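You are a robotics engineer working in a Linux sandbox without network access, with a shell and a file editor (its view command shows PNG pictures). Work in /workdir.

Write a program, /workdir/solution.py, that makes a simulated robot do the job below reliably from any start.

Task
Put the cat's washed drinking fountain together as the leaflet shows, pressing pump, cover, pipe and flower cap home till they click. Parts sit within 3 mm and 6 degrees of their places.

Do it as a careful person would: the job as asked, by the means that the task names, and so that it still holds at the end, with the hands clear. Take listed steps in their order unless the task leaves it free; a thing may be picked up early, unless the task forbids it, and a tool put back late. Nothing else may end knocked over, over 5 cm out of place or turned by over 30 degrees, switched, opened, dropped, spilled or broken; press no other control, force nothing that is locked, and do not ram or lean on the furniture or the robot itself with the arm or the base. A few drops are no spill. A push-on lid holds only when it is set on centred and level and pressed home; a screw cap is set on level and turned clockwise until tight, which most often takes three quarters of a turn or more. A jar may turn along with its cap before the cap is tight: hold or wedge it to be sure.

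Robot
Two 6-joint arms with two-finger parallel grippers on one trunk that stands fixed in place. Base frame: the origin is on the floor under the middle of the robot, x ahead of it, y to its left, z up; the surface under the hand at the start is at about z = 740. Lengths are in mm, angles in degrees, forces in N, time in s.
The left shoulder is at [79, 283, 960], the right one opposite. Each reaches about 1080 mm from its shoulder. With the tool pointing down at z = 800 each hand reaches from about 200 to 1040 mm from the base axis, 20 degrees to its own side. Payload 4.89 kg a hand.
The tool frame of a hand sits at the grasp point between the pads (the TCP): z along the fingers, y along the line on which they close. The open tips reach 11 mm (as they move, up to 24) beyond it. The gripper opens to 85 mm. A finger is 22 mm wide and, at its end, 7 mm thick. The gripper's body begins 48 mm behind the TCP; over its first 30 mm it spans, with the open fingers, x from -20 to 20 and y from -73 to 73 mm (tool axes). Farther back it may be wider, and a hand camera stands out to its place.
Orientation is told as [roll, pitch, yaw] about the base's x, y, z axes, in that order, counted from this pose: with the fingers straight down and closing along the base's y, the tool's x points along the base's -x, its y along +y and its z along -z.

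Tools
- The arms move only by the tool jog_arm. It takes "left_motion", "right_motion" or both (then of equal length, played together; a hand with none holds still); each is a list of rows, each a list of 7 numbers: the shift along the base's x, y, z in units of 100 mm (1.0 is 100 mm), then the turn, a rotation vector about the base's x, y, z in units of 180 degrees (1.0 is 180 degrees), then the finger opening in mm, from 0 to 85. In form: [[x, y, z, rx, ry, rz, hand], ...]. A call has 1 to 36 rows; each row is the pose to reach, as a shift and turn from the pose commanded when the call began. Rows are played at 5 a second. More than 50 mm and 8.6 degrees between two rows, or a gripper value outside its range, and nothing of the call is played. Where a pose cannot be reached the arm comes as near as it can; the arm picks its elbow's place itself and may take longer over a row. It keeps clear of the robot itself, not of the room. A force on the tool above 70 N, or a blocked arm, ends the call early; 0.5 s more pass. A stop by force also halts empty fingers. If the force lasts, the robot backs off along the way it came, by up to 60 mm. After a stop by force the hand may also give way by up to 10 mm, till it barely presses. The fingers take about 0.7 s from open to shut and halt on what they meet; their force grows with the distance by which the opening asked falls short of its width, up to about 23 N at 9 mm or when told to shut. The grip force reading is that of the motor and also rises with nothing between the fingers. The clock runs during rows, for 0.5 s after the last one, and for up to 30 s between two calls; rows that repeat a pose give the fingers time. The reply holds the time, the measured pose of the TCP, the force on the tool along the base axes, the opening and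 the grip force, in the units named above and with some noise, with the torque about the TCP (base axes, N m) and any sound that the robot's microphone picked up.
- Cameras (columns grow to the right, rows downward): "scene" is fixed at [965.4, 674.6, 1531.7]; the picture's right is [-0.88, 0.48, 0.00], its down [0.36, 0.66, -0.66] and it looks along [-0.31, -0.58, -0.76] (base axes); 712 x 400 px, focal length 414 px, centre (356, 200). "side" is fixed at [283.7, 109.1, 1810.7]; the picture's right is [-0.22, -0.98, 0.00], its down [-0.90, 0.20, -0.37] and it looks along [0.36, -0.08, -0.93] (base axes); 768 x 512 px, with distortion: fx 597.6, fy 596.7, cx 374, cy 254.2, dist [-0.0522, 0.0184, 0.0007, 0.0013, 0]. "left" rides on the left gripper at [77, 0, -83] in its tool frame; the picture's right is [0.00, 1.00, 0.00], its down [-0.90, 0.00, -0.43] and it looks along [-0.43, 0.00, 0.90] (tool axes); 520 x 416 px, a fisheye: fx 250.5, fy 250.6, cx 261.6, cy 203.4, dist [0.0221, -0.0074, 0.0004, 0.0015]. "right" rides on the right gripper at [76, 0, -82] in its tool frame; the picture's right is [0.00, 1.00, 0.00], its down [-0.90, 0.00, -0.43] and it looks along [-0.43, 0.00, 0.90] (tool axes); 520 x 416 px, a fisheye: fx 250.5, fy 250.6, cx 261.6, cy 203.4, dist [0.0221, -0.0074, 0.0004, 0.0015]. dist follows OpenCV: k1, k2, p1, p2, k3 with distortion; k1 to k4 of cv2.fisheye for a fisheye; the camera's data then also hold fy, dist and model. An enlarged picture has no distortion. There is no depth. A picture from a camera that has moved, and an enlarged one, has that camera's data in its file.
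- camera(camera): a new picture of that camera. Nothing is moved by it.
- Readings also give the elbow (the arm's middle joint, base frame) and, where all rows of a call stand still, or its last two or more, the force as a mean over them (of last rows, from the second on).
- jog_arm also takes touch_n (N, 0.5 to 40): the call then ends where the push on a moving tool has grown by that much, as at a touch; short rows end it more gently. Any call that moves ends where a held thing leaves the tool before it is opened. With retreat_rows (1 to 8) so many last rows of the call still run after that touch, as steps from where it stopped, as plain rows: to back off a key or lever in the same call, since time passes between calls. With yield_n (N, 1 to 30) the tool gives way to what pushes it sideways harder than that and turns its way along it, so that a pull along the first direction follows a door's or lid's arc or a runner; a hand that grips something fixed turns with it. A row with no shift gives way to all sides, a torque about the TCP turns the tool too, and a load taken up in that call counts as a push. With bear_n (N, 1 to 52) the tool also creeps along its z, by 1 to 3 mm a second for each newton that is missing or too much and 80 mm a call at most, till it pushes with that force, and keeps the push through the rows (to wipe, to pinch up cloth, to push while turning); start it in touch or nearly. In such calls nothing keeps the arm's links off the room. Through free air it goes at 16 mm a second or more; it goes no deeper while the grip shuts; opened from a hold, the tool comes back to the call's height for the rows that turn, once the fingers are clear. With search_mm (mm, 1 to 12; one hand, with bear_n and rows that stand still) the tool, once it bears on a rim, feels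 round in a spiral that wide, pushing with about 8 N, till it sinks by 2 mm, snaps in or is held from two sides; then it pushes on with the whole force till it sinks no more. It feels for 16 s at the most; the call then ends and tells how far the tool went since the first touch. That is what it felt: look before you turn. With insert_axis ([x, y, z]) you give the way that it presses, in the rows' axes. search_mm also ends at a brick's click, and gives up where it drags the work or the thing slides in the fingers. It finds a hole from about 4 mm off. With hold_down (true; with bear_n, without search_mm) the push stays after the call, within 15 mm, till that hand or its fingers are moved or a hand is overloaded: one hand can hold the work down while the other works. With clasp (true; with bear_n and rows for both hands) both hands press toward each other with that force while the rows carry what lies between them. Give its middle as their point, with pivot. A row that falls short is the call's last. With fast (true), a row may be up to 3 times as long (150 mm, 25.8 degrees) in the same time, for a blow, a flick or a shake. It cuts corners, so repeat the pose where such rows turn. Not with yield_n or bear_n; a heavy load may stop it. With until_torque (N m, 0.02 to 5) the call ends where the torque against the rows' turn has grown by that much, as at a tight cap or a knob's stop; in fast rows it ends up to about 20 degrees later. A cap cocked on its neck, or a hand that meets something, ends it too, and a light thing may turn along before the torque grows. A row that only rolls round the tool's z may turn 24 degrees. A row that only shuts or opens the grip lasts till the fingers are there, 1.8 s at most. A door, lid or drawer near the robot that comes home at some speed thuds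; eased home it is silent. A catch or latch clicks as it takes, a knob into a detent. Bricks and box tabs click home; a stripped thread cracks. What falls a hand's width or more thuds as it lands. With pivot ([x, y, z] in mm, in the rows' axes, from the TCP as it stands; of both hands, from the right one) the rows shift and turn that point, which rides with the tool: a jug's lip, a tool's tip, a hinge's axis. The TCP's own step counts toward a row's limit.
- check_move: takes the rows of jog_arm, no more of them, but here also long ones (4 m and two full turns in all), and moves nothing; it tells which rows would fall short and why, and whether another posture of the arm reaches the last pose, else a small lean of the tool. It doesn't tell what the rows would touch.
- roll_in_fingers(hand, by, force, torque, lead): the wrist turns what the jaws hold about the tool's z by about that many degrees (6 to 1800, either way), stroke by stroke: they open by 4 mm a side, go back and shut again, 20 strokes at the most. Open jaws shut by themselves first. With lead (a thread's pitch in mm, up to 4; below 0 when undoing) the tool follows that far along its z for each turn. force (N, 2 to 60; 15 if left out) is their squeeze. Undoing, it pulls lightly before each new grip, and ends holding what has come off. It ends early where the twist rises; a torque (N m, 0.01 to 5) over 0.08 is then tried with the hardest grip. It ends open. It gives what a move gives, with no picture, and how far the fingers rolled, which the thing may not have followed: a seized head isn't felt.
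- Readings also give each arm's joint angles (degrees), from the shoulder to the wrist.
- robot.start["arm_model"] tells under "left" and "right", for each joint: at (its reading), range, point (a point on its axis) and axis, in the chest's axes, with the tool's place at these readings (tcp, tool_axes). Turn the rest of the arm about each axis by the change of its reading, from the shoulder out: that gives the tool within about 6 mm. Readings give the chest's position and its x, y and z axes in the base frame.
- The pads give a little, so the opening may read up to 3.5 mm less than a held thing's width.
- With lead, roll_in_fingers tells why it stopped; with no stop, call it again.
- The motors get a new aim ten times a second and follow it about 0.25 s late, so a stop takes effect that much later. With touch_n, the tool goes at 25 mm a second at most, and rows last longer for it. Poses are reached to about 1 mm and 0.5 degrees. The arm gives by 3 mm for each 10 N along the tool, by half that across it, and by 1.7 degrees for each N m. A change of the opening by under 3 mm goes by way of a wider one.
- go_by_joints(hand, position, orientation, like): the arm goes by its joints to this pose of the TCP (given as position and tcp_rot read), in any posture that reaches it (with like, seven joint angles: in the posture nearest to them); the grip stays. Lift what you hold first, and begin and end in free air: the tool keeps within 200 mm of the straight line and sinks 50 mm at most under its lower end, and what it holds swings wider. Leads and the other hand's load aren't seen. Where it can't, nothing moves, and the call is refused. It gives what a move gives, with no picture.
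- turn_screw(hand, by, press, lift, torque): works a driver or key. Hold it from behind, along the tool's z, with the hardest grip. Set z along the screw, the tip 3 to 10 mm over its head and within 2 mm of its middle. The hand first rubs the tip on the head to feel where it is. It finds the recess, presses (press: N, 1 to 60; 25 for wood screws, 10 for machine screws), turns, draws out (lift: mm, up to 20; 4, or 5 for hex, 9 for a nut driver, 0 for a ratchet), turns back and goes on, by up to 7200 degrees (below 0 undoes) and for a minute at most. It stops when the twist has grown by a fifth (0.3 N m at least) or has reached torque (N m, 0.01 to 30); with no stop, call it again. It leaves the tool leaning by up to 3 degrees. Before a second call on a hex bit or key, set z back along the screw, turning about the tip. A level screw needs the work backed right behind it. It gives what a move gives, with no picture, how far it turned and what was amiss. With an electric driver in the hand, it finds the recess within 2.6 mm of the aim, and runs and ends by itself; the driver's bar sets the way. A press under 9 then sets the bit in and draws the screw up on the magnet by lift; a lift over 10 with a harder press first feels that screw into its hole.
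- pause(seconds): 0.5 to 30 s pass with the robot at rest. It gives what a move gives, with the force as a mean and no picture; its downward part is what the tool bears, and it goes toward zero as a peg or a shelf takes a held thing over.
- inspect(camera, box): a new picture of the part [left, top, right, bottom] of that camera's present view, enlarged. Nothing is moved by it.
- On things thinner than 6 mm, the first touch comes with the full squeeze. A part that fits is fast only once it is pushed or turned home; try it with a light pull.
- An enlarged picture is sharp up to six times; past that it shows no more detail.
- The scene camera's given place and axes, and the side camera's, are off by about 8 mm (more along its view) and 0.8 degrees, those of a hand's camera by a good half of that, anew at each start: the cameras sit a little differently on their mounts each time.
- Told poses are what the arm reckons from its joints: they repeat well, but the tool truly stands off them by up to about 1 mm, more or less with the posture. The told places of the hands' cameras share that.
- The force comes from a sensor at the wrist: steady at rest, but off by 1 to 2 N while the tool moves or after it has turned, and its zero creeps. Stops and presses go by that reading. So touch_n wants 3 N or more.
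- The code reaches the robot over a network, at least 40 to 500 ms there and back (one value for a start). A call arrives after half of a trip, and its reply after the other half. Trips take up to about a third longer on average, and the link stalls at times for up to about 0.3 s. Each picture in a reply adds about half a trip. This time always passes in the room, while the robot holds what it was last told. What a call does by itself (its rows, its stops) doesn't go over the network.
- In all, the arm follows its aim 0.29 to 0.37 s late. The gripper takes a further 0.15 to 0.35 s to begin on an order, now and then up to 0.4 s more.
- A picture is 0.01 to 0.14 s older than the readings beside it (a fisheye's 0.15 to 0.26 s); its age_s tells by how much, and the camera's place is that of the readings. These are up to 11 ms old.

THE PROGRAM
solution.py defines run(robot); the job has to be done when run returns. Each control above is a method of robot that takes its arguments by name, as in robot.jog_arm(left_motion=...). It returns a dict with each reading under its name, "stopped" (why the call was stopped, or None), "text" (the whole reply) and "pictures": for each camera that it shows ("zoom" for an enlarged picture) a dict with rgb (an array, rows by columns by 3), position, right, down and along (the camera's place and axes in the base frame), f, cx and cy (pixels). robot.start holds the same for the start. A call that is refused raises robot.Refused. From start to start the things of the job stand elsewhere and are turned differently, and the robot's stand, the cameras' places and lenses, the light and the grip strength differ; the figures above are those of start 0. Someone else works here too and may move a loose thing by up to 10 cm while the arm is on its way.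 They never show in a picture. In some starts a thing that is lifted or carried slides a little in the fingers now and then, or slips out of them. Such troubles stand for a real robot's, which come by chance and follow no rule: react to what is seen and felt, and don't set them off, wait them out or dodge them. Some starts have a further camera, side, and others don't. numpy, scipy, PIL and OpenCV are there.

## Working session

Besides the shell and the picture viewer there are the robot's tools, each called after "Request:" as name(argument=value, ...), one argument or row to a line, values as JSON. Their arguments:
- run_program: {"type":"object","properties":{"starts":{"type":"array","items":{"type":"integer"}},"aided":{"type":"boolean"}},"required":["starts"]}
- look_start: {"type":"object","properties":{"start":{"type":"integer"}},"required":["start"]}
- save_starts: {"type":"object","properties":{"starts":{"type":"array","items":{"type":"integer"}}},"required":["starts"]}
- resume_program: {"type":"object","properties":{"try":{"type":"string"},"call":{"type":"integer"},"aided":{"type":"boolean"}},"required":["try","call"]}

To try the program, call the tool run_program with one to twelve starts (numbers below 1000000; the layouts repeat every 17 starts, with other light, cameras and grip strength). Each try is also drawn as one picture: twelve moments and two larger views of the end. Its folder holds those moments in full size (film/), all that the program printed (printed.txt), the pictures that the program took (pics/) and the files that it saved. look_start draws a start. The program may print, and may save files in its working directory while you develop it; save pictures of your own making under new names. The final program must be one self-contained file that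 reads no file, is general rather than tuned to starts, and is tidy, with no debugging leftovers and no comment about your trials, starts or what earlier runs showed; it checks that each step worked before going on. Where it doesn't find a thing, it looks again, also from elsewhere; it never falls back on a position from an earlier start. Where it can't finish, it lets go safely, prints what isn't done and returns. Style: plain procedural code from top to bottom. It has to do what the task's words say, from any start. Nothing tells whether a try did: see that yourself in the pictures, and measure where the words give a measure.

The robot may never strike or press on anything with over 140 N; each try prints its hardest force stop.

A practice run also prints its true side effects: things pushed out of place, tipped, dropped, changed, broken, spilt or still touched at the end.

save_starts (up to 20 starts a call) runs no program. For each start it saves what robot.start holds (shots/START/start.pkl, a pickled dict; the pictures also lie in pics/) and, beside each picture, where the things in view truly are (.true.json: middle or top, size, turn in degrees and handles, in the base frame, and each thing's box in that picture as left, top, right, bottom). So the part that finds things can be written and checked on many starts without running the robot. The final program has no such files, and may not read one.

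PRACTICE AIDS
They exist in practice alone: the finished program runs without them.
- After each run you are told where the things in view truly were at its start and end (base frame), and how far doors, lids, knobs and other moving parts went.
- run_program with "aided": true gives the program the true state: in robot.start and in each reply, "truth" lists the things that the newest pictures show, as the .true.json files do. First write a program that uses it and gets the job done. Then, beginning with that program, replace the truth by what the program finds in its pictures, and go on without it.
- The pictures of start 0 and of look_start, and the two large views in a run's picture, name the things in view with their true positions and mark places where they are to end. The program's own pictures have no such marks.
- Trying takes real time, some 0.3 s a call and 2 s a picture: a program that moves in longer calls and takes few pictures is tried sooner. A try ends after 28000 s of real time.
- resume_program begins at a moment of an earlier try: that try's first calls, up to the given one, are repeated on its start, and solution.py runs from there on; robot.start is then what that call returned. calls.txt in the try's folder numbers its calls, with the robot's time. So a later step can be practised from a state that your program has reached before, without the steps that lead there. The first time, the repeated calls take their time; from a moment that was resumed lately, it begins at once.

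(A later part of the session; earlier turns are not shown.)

View /workdir/v/a.png

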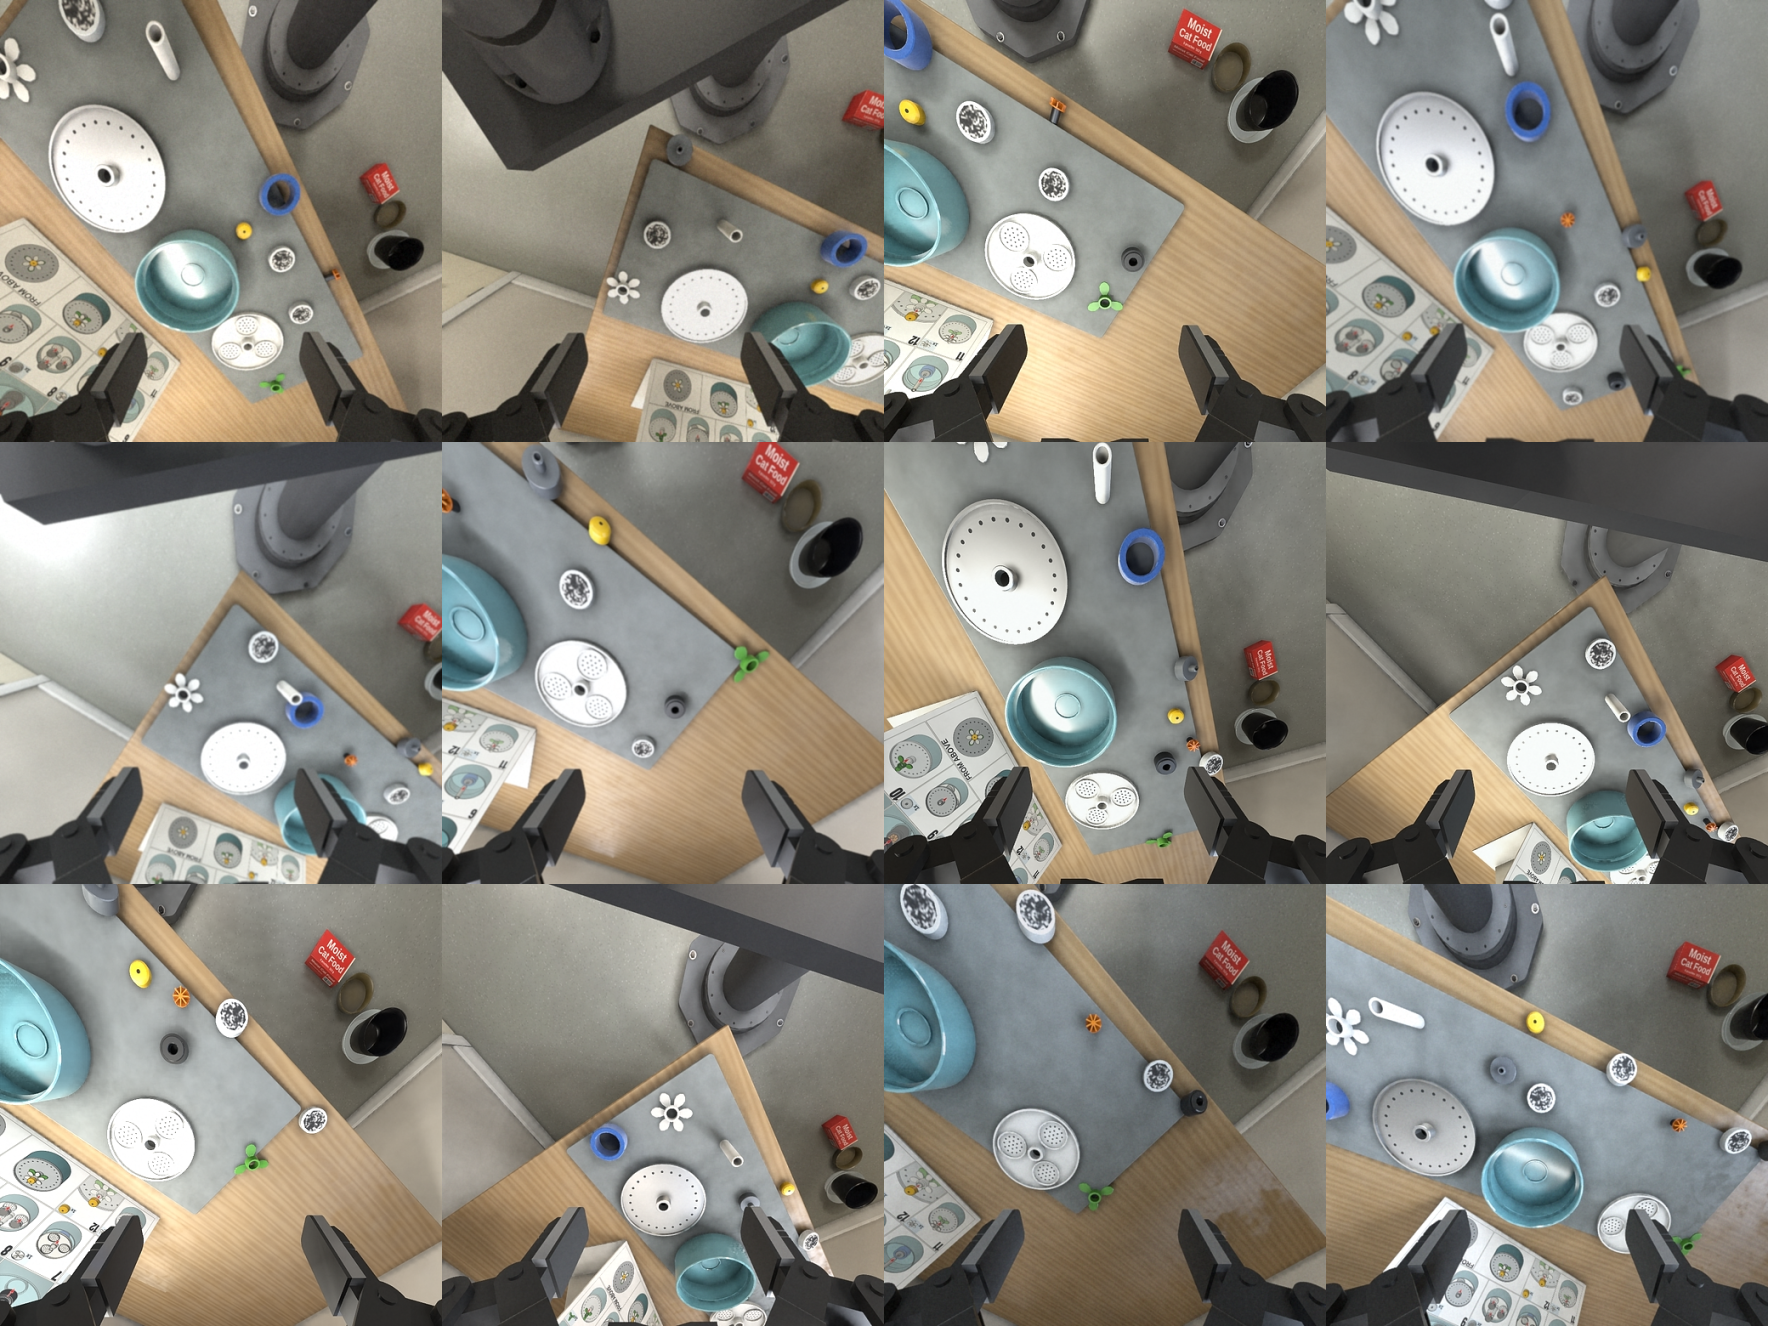

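```bash
cd /workdir; ls . src tools runs v; cat src/1_geometry.py src/2_shapes.py
```

```text
.:
pics
runs
shots
solution.py
src
start0
tools
v

runs:
002_start0
003_start0
004_start2
005_start0
005_start11
005_start13
005_start7

src:
1_geometry.py
2_shapes.py
3_vision.py
4_motion.py
base.py
collect1.py
collect2.py

tools:
core.py
lab.py
mont.py
show1.py
t1.py
t2.py
t3.py
t4.py
t5.py
t6.py
t7.py

v:
a.png
b.png
c.png
mount2.pkl
views_cap.pkl
views_collar.pkl
views_cover.pkl
views_impeller.pkl
views_lid.pkl
views_motor.pkl
views_pipe.pkl
views_pod.pkl
views_ring.pkl
views_sleeve.pkl
views_tray.pkl
"""Puts the cat's drinking fountain together in the order of its leaflet.

Every part is known by its edges. Fitting those edges to enlarged pictures of the hand cameras
gives the pose of a part on the table, in the fingers and in the fountain.
Lengths are in mm, angles in degrees, forces in N; a pose is a 4 x 4 matrix.
"""
import cv2
import numpy as np
from scipy import ndimage
from scipy.spatial.transform import Rotation

HANDS = ("left", "right")
UP = np.array([0.0, 0.0, 1.0])
DOWN_AXES = np.diag([-1.0, 1.0, -1.0])
TABLE_Z = 740.0
BOARD_SIZE = np.array([790.0, 310.0, 12.0])


# ---------------------------------------------------------------- geometry

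def unit(vectors):
    vectors = np.asarray(vectors, float)
    return vectors / np.maximum(np.linalg.norm(vectors, axis=-1, keepdims=True), 1e-12)


def wrap(angle, period=360.0):
    return (angle + period / 2) % period - period / 2


def heading(vector):
    return np.degrees(np.arctan2(vector[1], vector[0]))


def toward(angle):
    return np.array([np.cos(np.radians(angle)), np.sin(np.radians(angle)), 0.0])


def angle_between(a, b):
    return np.degrees(np.arccos(np.clip(unit(a) @ unit(b), -1, 1)))


def turn(vector):
    return cv2.Rodrigues(np.radians(np.asarray(vector, float)))[0]


def turn_vector(axes):
    return Rotation.from_matrix(axes).as_rotvec(degrees=True)


def swing(start, end):
    """The shortest turn that takes one direction into another."""
    side = np.cross(start, end)
    if np.linalg.norm(side) < 1e-9:
        side = np.cross(start, [0.6, 0.8, 0.1])
    return unit(side) * angle_between(start, end)


def frame(position=(0, 0, 0), axes=np.eye(3)):
    pose = np.eye(4)
    pose[:3, :3], pose[:3, 3] = axes, position
    return pose


def inverse(pose):
    return frame(-pose[:3, :3].T @ pose[:3, 3], pose[:3, :3].T)


def carry(pose, points):
    return np.asarray(points, float) @ pose[:3, :3].T + pose[:3, 3]


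def shifted(pose, shift):
    return frame(pose[:3, 3] + shift, pose[:3, :3])


def turned_about(pose, point, vector):
    axes = turn(vector)
    return frame(point - axes @ point, axes) @ pose


def tilt_of(pose):
    return angle_between(pose[:3, 2], UP)


def tool_axes(yaw, lean=(0, 0, 0)):
    return turn(lean) @ turn([0, 0, yaw]) @ DOWN_AXES


def yaw_and_lean(tool):
    lean = swing(UP, -tool[:3, 2])
    return heading(-turn(-lean) @ tool[:3, 0]), lean


def grid(xs, ys, z):
    x, y = np.meshgrid(xs, ys)
    return np.stack([x, y, np.full(x.shape, float(z))], -1)


# ---------------------------------------------------------------- the parts

def circle(radius, z, count, centre=(0, 0)):
    """Points and tangents, side by side, round a level circle."""
    a = (np.arange(count) + 0.5) * 2 * np.pi / count
    return np.column_stack([centre[0] + radius * np.cos(a), centre[1] + radius * np.sin(a),
                            0 * a + z, -np.sin(a), np.cos(a), 0 * a])


def trace(corners, spacing):
    """Points and tangents along a chain of straight lines."""
    rows = []
    for a, b in zip(np.array(corners[:-1], float), np.array(corners[1:], float)):
        count = max(1, round(np.linalg.norm(b - a) / spacing))
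        rows += [np.r_[a + (b - a) * (i + 0.5) / count, unit(b - a)] for i in range(count)]
    return np.array(rows)


def all_round(edges, count):
    turns = [turn([0, 0, 360 * i / count]).T for i in range(count)]
    return np.vstack([np.hstack([edges[:, :3] @ t, edges[:, 3:] @ t]) for t in turns])


def blade(half):
    """The outline of a leaf or petal, from one half of it."""
    return trace([(x, y, 2.0) for x, y in half] + [(x, -y, 2.0) for x, y in half[::-1]], 2.0)


def shape(profile, colour, marks=np.zeros((0, 6)), period=0, unseen=()):
    """A turned part: (radius, height) corners from below, round the outside and in at the top.

    Marks are edges that aren't round; they repeat every period degrees.
    """
    profile = np.array(profile, float)
    rings = [circle(r, z, int(np.clip(r * 4, 24, 90)))
             for r, z in dict.fromkeys(map(tuple, profile)) if r > 0 and (r, z) not in unseen]
    edges = np.vstack(rings + [marks])
    return {"profile": profile, "edges": edges, "colour": colour, "period": period,
            "radius": np.hypot(edges[:, 0], edges[:, 1]).max(), "height": profile[:, 1].max()}


POCKET_RADIUS = 45.8
POCKET_DOTS = [(0, 0)] + [8 * toward(a)[:2] for a in range(0, 360, 60)] \
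    + [16 * toward(a)[:2] for a in range(0, 360, 30)]
POCKET = np.vstack([circle(1.75, 3.2, 4, (x, y + POCKET_RADIUS)) for x, y in POCKET_DOTS]
                   + [circle(26.3, 8.0, 30, (0, POCKET_RADIUS))])
VANE = np.vstack([trace([(3, 0.75, 25.7), (10.6, 0.75, 25.7), (10.6, -0.75, 25.7), (3, -0.75, 25.7)], 1.3),
                  trace([(10.6, 0.75, 19.0), (10.6, 0.75, 25.7)], 2.2),
                  trace([(10.6, -0.75, 19.0), (10.6, -0.75, 25.7)], 2.2)])
HUB = [(10.3, 0), (13.0, 0), (13.0, 13.9), (9.43, 13.9), (9.43, 0.8), (10.3, 0)]

SHAPES = {
    "bowl": shape([(0, 0), (83.4, 0), (84.85, 2.2), (84.85, 69.9), (83.45, 72), (81.65, 72), (80.25, 70.1),
                   (80.25, 50.1), (73.75, 50.1), (73.75, 47.5), (80.25, 47.5), (80.25, 6.1), (23.9, 6.1),
                   (23.9, 9.8), (21.6, 9.8), (20.4, 8.0), (20.4, 6.1), (0, 6.1)], "teal"),
    "motor": shape([(0, 0), (19, 0), (19.95, 1), (19.95, 22), (16.55, 22), (16.55, 25), (15.55, 26), (8, 26),
                    (7, 25), (7, 8), (0, 8)], "dark", unseen=[(7, 8)]),
    "impeller": shape([(0, 0), (5.4, 0), (6.2, 0.8), (6.2, 17.5), (10.95, 17.5), (10.95, 19), (3, 19), (3, 25.8),
                       (0, 25.8)], "orange", all_round(VANE, 8), 45, unseen=[(3, 19)]),
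    "cover": shape([(3.4, 14), (17, 14), (17, 0), (19.85, 0), (19.85, 15.1), (19.05, 15.9), (5.7, 15.9),
                    (5.7, 25.9), (4.8, 26.9), (3.4, 26.9), (3.4, 14)], "dark"),
    "sleeve": shape([(22.35, 0), (28.35, 0), (29.35, 1), (29.35, 29), (28.35, 30), (22.35, 30), (20.85, 28.5),
                     (20.85, 1.4), (22.35, 0)], "blue"),
    "pipe": shape([(6.9, 0), (8.2, 0), (9, 0.9), (9, 83.1), (8.2, 84), (6.9, 84), (6.03, 83.1), (6.03, 0.9),
                   (6.9, 0)], "white"),
    "tray": shape([(10.5, 0), (78, 0), (79, 1), (79, 10), (75.8, 10), (75.8, 3), (13.95, 3), (13.95, 18.2),
                   (13.2, 19), (9.63, 19), (9.63, 0.9), (10.5, 0)], "white", all_round(POCKET, 3), 120,
                  unseen=[(75.8, 3)]),
    "pod": shape([(0, 0), (22.1, 0), (22.9, 0.8), (22.9, 14.2), (22.1, 15), (18.7, 15), (0, 15)], "white"),
    "lid": shape([(10.5, 0), (79.5, 0), (79.5, 5), (85.7, 5), (85.7, 12.9), (82.5, 12.9), (82.5, 8), (14.95, 8),
                  (14.95, 24.9), (13.95, 25.9), (9.58, 25.9), (9.58, 0.9), (10.5, 0)], "steel",
                 all_round(circle(2.4, 8.1, 8, (67.6, 0)), 24), 15),
    "collar": shape(HUB, "green", all_round(blade([(12.5, 4.2), (21.5, 9.1), (30, 9.9), (37, 5.8), (39.7, 1.2)]), 3),
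                    120, unseen=[(13.0, 0)]),
    "ring": shape(HUB, "white", all_round(blade([(12.6, 3.4), (20.2, 7.5), (27.7, 8.2), (33.4, 4.9), (35.6, 1)]), 6),
                  60, unseen=[(13.0, 0)]),
    "cap": shape([(0, 9), (9.3, 9), (9.3, 0), (12.95, 0), (12.95, 10.95), (10.46, 14), (2.38, 15.55), (0, 15.55)],
                 "yellow"),
}


def middle_of(kind, pose):
    return carry(pose, [0, 0, SHAPES[kind]["height"] / 2])


def span_of(kind):
    """The radius of the ball that holds a part."""
    return np.hypot(SHAPES[kind]["radius"], SHAPES[kind]["height"] / 2)


def hidden_by(profile, points, eye):
    """Which points a turned part hides from the eye; all in the part's frame."""
    start, (dr, dz) = profile[:-1], np.diff(profile, axis=0).T
    rays = unit(eye - points)
    rise = np.where(abs(rays[:, 2:]) < 1e-4, 1e-4, rays[:, 2:])
    t0, t1 = (start[:, 1] - points[:, 2:]) / rise, dz / rise
    x0, y0 = points[:, :1] + t0 * rays[:, :1], points[:, 1:2] + t0 * rays[:, 1:2]
    x1, y1 = t1 * rays[:, :1], t1 * rays[:, 1:2]
    a = x1 * x1 + y1 * y1 - dr * dr
    b = x0 * x1 + y0 * y1 - start[:, 0] * dr
    c = x0 * x0 + y0 * y0 - start[:, 0] ** 2
    a = np.where(abs(a) < 1e-9, 1e-9, a)
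    real = b * b - a * c > 0
    root = np.sqrt(np.where(real, b * b - a * c, 0))
    hidden = np.zeros(len(points), bool)
    for s in ((-b - root) / a, (-b + root) / a):
        hidden |= (real & (s >= 0) & (s <= 1) & (t0 + s * t1 > 0.3)).any(1)
    return hidden


def outline(kind, eye, every=1):
    """The edges of a part that show from the eye, with the flanks of its outer walls."""
    profile, edges = SHAPES[kind]["profile"], [SHAPES[kind]["edges"]]
    distance = np.hypot(eye[0], eye[1])
    for (r0, z0), (r1, z1) in zip(profile[:-1], profile[1:]):
        if r0 == r1 and z1 - z0 > 5 and distance > r0 + 1:
            z = np.linspace(z0 + 1, z1 - 1, int(min((z1 - z0) / 1.2, 40)))
            for side in (-1, 1):
                x, y, _ = r0 * toward(heading(eye) + side * np.degrees(np.arccos(r0 / distance)))
                edges.append(np.column_stack([0 * z + x, 0 * z + y, z, 0 * z, 0 * z, 0 * z + 1]))
    edges = np.vstack(edges)[::every]
    return edges[~hidden_by(profile, edges[:, :3], eye)]


# ---------------------------------------------------------------- the hand

def tip_reach(opening):
    """How far the fingertips reach beyond the TCP; they swing on an arc."""
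    return np.sqrt(57.15 ** 2 - (opening / 2 - 4.9) ** 2) - 32.6


def hand_boxes(opening):
    """Fingers, knuckles and body as boxes (lowest and highest corner) in the tool frame."""
    tip, half = tip_reach(opening), opening / 2
    right = np.array([[(-11, half, tip - 19), (11, half + 7.5, tip)],
                      [(-11, half, tip - 38), (11, half + 13, tip - 19)],
                      [(-19.5, half + 3, -60), (19.5, half + 31, tip - 40)]])
    left = right[:, ::-1] * [1, -1, 1]
    left[:, :, [0, 2]] = right[:, :, [0, 2]]
    body = np.array([[(-20, -42, -78), (20, 42, -48)], [(-40, -42, -150), (40, 42, -78)]])
    return np.concatenate([right, left, body])


def hidden_by_hand(opening, points, eye):
    """Which points the hand hides from its own camera; all in the tool frame."""
    rays = points - eye
    rays = np.where(abs(rays) < 1e-6, 1e-6, rays)
    hidden = np.zeros(points.shape[:-1], bool)
    for low, high in hand_boxes(opening):
        a, b = (low - 0.8 - eye) / rays, (high + 0.8 - eye) / rays
        enters, leaves = np.minimum(a, b).max(-1), np.maximum(a, b).min(-1)
        hidden |= (enters < leaves) & (enters > 0) & (enters < 1)
    return hidden
```

```bash
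cd /workdir; cat src/3_vision.py
```

```text
# ---------------------------------------------------------------- pictures

def told_camera(picture):
    axes = np.column_stack([picture["right"], picture["down"], picture["along"]])
    return frame(picture["position"], Rotation.from_matrix(axes).as_matrix())


def new_view(picture, camera, tool=None, opening=None):
    """A picture with its camera's pose and, for a hand camera, the hand that stands in its way."""
    return {"picture": picture, "camera": camera, "tool": tool, "opening": opening, "fields": {},
            "image": cv2.GaussianBlur(picture["rgb"].astype(np.float32), (0, 0), 0.7)}


def lens_pixels(picture, local):
    x, y, z = np.moveaxis(local, -1, 0)
    r = np.maximum(np.hypot(x, y), 1e-9)
    fisheye = picture.get("model") == "fisheye"
    t = np.arctan2(r, z) if fisheye else r / np.maximum(z, 0.2 * r)
    terms = picture.get("dist", ())[:4 if fisheye else 2]
    scale = t * (1 + sum(k * np.minimum(t, 1.3) ** (2 * i + 2) for i, k in enumerate(terms))) / r
    return np.stack([picture["cx"] + picture["f"] * x * scale,
                     picture["cy"] + picture.get("fy", picture["f"]) * y * scale], -1)


def pixels(view, points):
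    return lens_pixels(view["picture"], carry(inverse(view["camera"]), points))


def pixel_size(view, point):
    return np.linalg.norm(point - view["camera"][:3, 3]) / view["picture"]["f"]


def in_sight(view, points):
    """Which points lie in the picture and clear of the hand."""
    picture, uv = view["picture"], pixels(view, points)
    seen = ((uv > 3) & (uv < np.array(picture["rgb"].shape[1::-1]) - 3)).all(-1)
    if picture.get("model") == "fisheye":
        seen &= np.linalg.norm(uv - [picture["cx"], picture["cy"]], axis=-1) < 1.05 * picture["f"]
    if view["tool"] is not None:
        back = inverse(view["tool"])
        seen &= ~hidden_by_hand(view["opening"], carry(back, points), carry(back, view["camera"][:3, 3]))
    return seen


def sample(image, uv):
    at = (uv - 0.5).astype(np.float32)
    return cv2.remap(image, at[..., 0], at[..., 1], cv2.INTER_LINEAR, borderMode=cv2.BORDER_REPLICATE)


def from_above(view, points):
    """The picture laid out on a grid of points, and where it shows them."""
    return sample(view["image"], pixels(view, points)), in_sight(view, points)


def edge_field(image, floor=1.5):
    """Sharp edges as complex numbers: strength up to one, at twice the angle of their normal."""
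    gx, gy = cv2.Sobel(image, cv2.CV_32F, 1, 0) / 8, cv2.Sobel(image, cv2.CV_32F, 0, 1) / 8
    field = (gx * gx - gy * gy).mean(-1) + 2j * (gx * gy).mean(-1)
    slope = np.sqrt(abs(field))
    ridge = np.maximum(slope - cv2.GaussianBlur(slope, (0, 0), 2.0) - 0.2, 0)
    return field / (abs(field) + 1e-6) * ridge / (ridge + floor)


def blurred(field, sigma):
    return cv2.GaussianBlur(field.real, (0, 0), sigma) + 1j * cv2.GaussianBlur(field.imag, (0, 0), sigma)


def shown_edges(view, kind, pose, others=(), every=1):
    """A part's visible edge points (its own frame), their pixels and their normals in the picture."""
    eye = view["camera"][:3, 3]
    edges = outline(kind, carry(inverse(pose), eye), every)
    points = carry(pose, edges[:, :3])
    seen = in_sight(view, points)
    for other, other_pose in others:
        back = inverse(other_pose)
        seen &= ~hidden_by(SHAPES[other]["profile"], carry(back, points), carry(back, eye))
    share, edges = seen.sum() / max(len(seen), 1), edges[seen]
    uv = pixels(view, points[seen])
    along = unit(pixels(view, carry(pose, edges[:, :3] + 0.05 * edges[:, 3:])) - uv)
    return edges[:, :3], uv, along[:, ::-1] * [-1, 1], share


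def nearest_edges(view, uv, normals, reach):
    """For each pixel: how far along its normal a like-running edge lies, and how clear that is."""
    steps = np.arange(-int(reach) - 2.0, int(reach) + 3.0)
    line = uv[:, None] + steps[:, None] * normals[:, None]
    aside = 1.5 * normals[:, None, ::-1] * [-1, 1]
    before, centre, after = (sample(view["image"], line + k * aside) for k in (-1, 0, 1))
    mean = (before + centre + after) / 3
    slope = np.linalg.norm(mean[:, 2:] - mean[:, :-2], axis=2) / 3.46
    crosswise = np.linalg.norm(after - before, axis=2)[:, 2:-2] / 5.2
    peak = slope[:, 1:-1]
    clear = (peak >= slope[:, :-2]) & (peak > slope[:, 2:]) & (peak > 1.3) & (crosswise < 0.4 * peak + 0.4)
    strength = np.where(clear, peak / (peak + 2.5), 0)
    best = (strength ** 2 * np.exp(-1.4 * (steps[2:-2] / reach) ** 2)).argmax(1)
    rows = np.arange(len(uv))
    a, b, c = (slope[rows, best + k] for k in range(3))
    offset = steps[best + 2] + np.clip(0.5 * (a - c) / np.minimum(a - 2 * b + c, -1e-6), -1, 1)
    return offset, strength[rows, best]


def solve(misses, values, weights, scale, spreads):
    """Robust least squares for values that are expected within their spreads of zero."""
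    now = misses(values)
    slopes = np.column_stack([(misses(values + 1e-3 * e) - now) / 1e-3 for e in np.eye(len(values))])
    prior, step = 1 / np.square(spreads), np.zeros(len(values))
    for _ in range(4):
        trust = weights / (1 + ((now + slopes @ step) / scale) ** 2) / scale ** 2
        step = -np.linalg.solve(slopes.T @ (slopes * trust[:, None]) + np.diag(prior),
                                slopes.T @ (trust * now) + prior * values)
    return values + step


def matches(view, kind, pose, reach, others=()):
    """Pairs a part's edge points with the picture's edges within reach (pixels)."""
    points, uv, normals, _ = shown_edges(view, kind, pose, others)
    if len(points) < 12:
        return np.zeros((0, 3)), np.zeros((0, 2)), np.zeros((0, 2)), np.zeros(0)
    offset, strength = nearest_edges(view, uv, normals, reach)
    return points, uv + offset[:, None] * normals, normals, strength


def refine(view, kind, pose, spreads, reaches, others=(), values=np.zeros(6)):
    """Pulls a pose onto the picture's edges. Spreads: shift along and turn about x, y and z."""
    middle = middle_of(kind, pose)

    def moved(v):
        return shifted(turned_about(pose, middle, v[3:]), v[:3])

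    for reach in reaches:
        reach = max(reach / pixel_size(view, middle), 1.6)
        points, found, normals, strength = matches(view, kind, moved(values), reach, others)
        if strength.sum() < 5:
            break
        values = solve(lambda v: ((pixels(view, carry(moved(v), points)) - found) * normals).sum(1),
                       values, strength * min(1, 60 / strength.sum()), reach / 3, spreads)
    return moved(values)


def support(view, kind, pose, others=()):
    """The share of a part's edges that the picture bears out, from 0 to 1."""
    points, uv, normals, share = shown_edges(view, kind, pose, others)
    if len(points) < 12:
        return 0.0
    near = max(0.2 / pixel_size(view, pose[:3, 3]), 0.7)
    offset, strength = nearest_edges(view, uv, normals, 1.5 * near)
    return np.mean(np.sqrt(strength) * np.exp(-0.5 * (offset / near) ** 2)) * min(1, share / 0.3)


def search(view, kind, guesses, within, plane=UP, others=(), keep=3):
    """Slides each guessed pose in a plane over the picture's edges; gives the best few poses."""
    centre = middle_of(kind, guesses[0])
    grain = np.clip(span_of(kind) / 40, 0.5, 1.2)
    shrink = max(1, round(grain / pixel_size(view, centre)))
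    if shrink not in view["fields"]:
        small = cv2.resize(view["image"], None, fx=1 / shrink, fy=1 / shrink, interpolation=cv2.INTER_AREA)
        view["fields"][shrink] = blurred(edge_field(small), 1.0).astype(np.complex64)
    pad = int(within / pixel_size(view, centre) / shrink) + 1
    windows = np.lib.stride_tricks.sliding_window_view(np.pad(view["fields"][shrink], pad + 1), (2 * pad + 1,) * 2)
    flat = turn(swing(UP, plane))[:, :2].T
    per_mm = pixels(view, centre + flat) - pixels(view, centre)
    found = []
    for guess in guesses:
        _, uv, normals, share = shown_edges(view, kind, guess, others, every=3)
        if len(uv) < 8:
            continue
        column, row = (uv / shrink).astype(int).T + 1
        phase = ((normals[:, 0] - 1j * normals[:, 1]) ** 2).astype(np.complex64)
        score = np.tensordot(phase, windows[row, column], 1).real / len(uv) * min(1, share / 0.3)
        best = np.array(np.unravel_index(score.argmax(), score.shape))[::-1]
        found.append((score.max(), shifted(guess, np.linalg.solve(per_mm.T, (best - pad) * shrink) @ flat)))
    return [pose for _, pose in sorted(found, key=lambda f: -f[0])[:keep]]


def polish(view, kind, fit, spreads, others=()):
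    """Hops out of a fit that has caught on a neighbour of the right edge."""
    for _ in range(3):
        start = fit
        sight = middle_of(kind, fit[1]) - view["camera"][:3, 3]
        hops = [sight / SHAPES[kind]["radius"], view["camera"][:3, 0], view["camera"][:3, 1]]
        for hop in hops + [-h for h in hops]:
            pose = refine(view, kind, start[1], spreads, (0.7, 0.7, 0.5, 0.35), others, np.r_[1.2 * hop, 0, 0, 0])
            fit = max(fit, (support(view, kind, pose, others), pose), key=lambda f: f[0])
        if fit[0] < start[0] + 0.02:
            break
    return fit


def best_fit(view, kind, guesses, within, spreads, plane=UP, others=(), keep=3):
    """Searches round the guesses and refines; gives the support and the pose."""
    fits = [(0.0, guesses[0])]
    for pose in search(view, kind, guesses, within, plane, others, keep):
        pose = refine(view, kind, pose, spreads, (2.0, 1.5, 1.1, 0.8, 0.5, 0.35, 0.35), others)
        fits.append((support(view, kind, pose, others), pose))
    return polish(view, kind, max(fits, key=lambda fit: fit[0]), spreads, others)


def fit_mount(views, bowl):
    """From views of the bowl: how a hand camera stands off its told pose, and the bowl's pose."""
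    told = [view["camera"] for view in views]
    spreads = np.r_[[5] * 3, [0.5] * 3, [20] * 3, [0.25] * (3 * len(views))]

    def bowl_in(v, i):
        true = told[i] @ frame(v[:3], turn(v[3:6]))
        return told[i] @ inverse(true) @ shifted(bowl, v[6:9] + v[9 + 3 * i:12 + 3 * i])

    def misses(v):
        return np.concatenate([((pixels(views[i], carry(bowl_in(v, i), points)) - found) * normals).sum(1)
                               for i, (points, found, normals, _) in enumerate(pairs)])

    values = np.zeros(len(spreads))
    pairs = [matches(view, "bowl", view["bowl"], 2) for view in views]
    for scale in (30, 8, 2, 1, 0.6, 0.6, 0.5, 0.5):
        values = solve(misses, values, 0.2 * np.concatenate([pair[3] for pair in pairs]), scale, spreads)
        if scale <= 2:
            pairs = [matches(view, "bowl", bowl_in(values, i), 3 * scale) for i, view in enumerate(views)]
    quality = min(support(view, "bowl", bowl_in(values, i)) for i, view in enumerate(views))
    return frame(values[:3], turn(values[3:6])), shifted(bowl, values[6:9]), quality


def tealness(rgb):
    r, g, b = np.moveaxis(rgb, -1, 0)
    return np.clip((np.minimum(g, b + 10) - r) / (g + 20) * 5 - 0.2, 0, 1) * (b < 1.35 * g + 10)


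def bowl_places(views):
    """Where a teal disc of the bowl's size shows in the views, the likeliest first."""
    points = grid(np.arange(150, 1200, 6.0), np.arange(-900, 900, 6.0), TABLE_Z + 55)
    radius = np.linalg.norm(grid(*[np.arange(-126, 127, 6.0)] * 2, 0), axis=-1)
    disc, rim = radius < 80, (radius > 100) & (radius < 125)
    score = np.zeros(points.shape[:2], np.float32)
    for view in views:
        image, seen = from_above(view, points)
        teal = (tealness(image) * seen).astype(np.float32)
        score += np.maximum(cv2.filter2D(teal, -1, disc / disc.sum() - rim / rim.sum()), 0)
    peaks = (score == ndimage.maximum_filter(score, 21)) & (score > 0.1)
    return [np.r_[p[:2], TABLE_Z + BOARD_SIZE[2]] for p in points[peaks][np.argsort(-score[peaks])][:3]]


def fit_board(views, bowl):
    """The grey board under the bowl on the wooden table: x to its right end, y to its back."""
    cell = 4.0
    steps = np.arange(-680, 681, cell)
    points = grid(bowl[0, 3] + steps, bowl[1, 3] + steps, bowl[2, 3])
    wood, count = np.zeros(points.shape[:2]), np.zeros(points.shape[:2])
    for view in views:
        image, seen = from_above(view, points)
        warmth = (image[..., 0] - image[..., 2]) / (image.sum(-1) + 30)
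        near = seen & (np.linalg.norm(points - bowl[:3, 3], axis=-1) < 150) & (tealness(image) < 0.1)
        if near.sum() > 100:
            wood += seen * np.clip((warmth - np.percentile(warmth[near], 35)) / 0.04 - 1, -1, 1)
            count += seen
    wood = (wood / np.maximum(count, 1)).astype(np.float32)
    offsets = grid(*[np.arange(-448, 449, cell)] * 2, 0)

    def placed(yaw):
        outside = (abs(offsets @ turn([0, 0, yaw]))[..., :2] - BOARD_SIZE[:2] / 2).max(-1)
        strips = (np.sign(outside) * (abs(outside) < 16)).astype(np.float32)
        score = cv2.matchTemplate(wood, strips, cv2.TM_CCORR) / abs(strips).sum()
        row, column = np.array(np.unravel_index(score.argmax(), score.shape)) + len(offsets) // 2
        return score.max(), yaw, points[row, column]

    rough = max(map(placed, np.arange(0, 180, 3.0)), key=lambda p: p[0])
    score, yaw, centre = max(map(placed, rough[1] + np.arange(-2, 2.1, 0.25)), key=lambda p: p[0])
    if toward(yaw + 90) @ centre < 0:
        yaw += 180
    return score, frame(centre, turn([0, 0, wrap(yaw)]))
```

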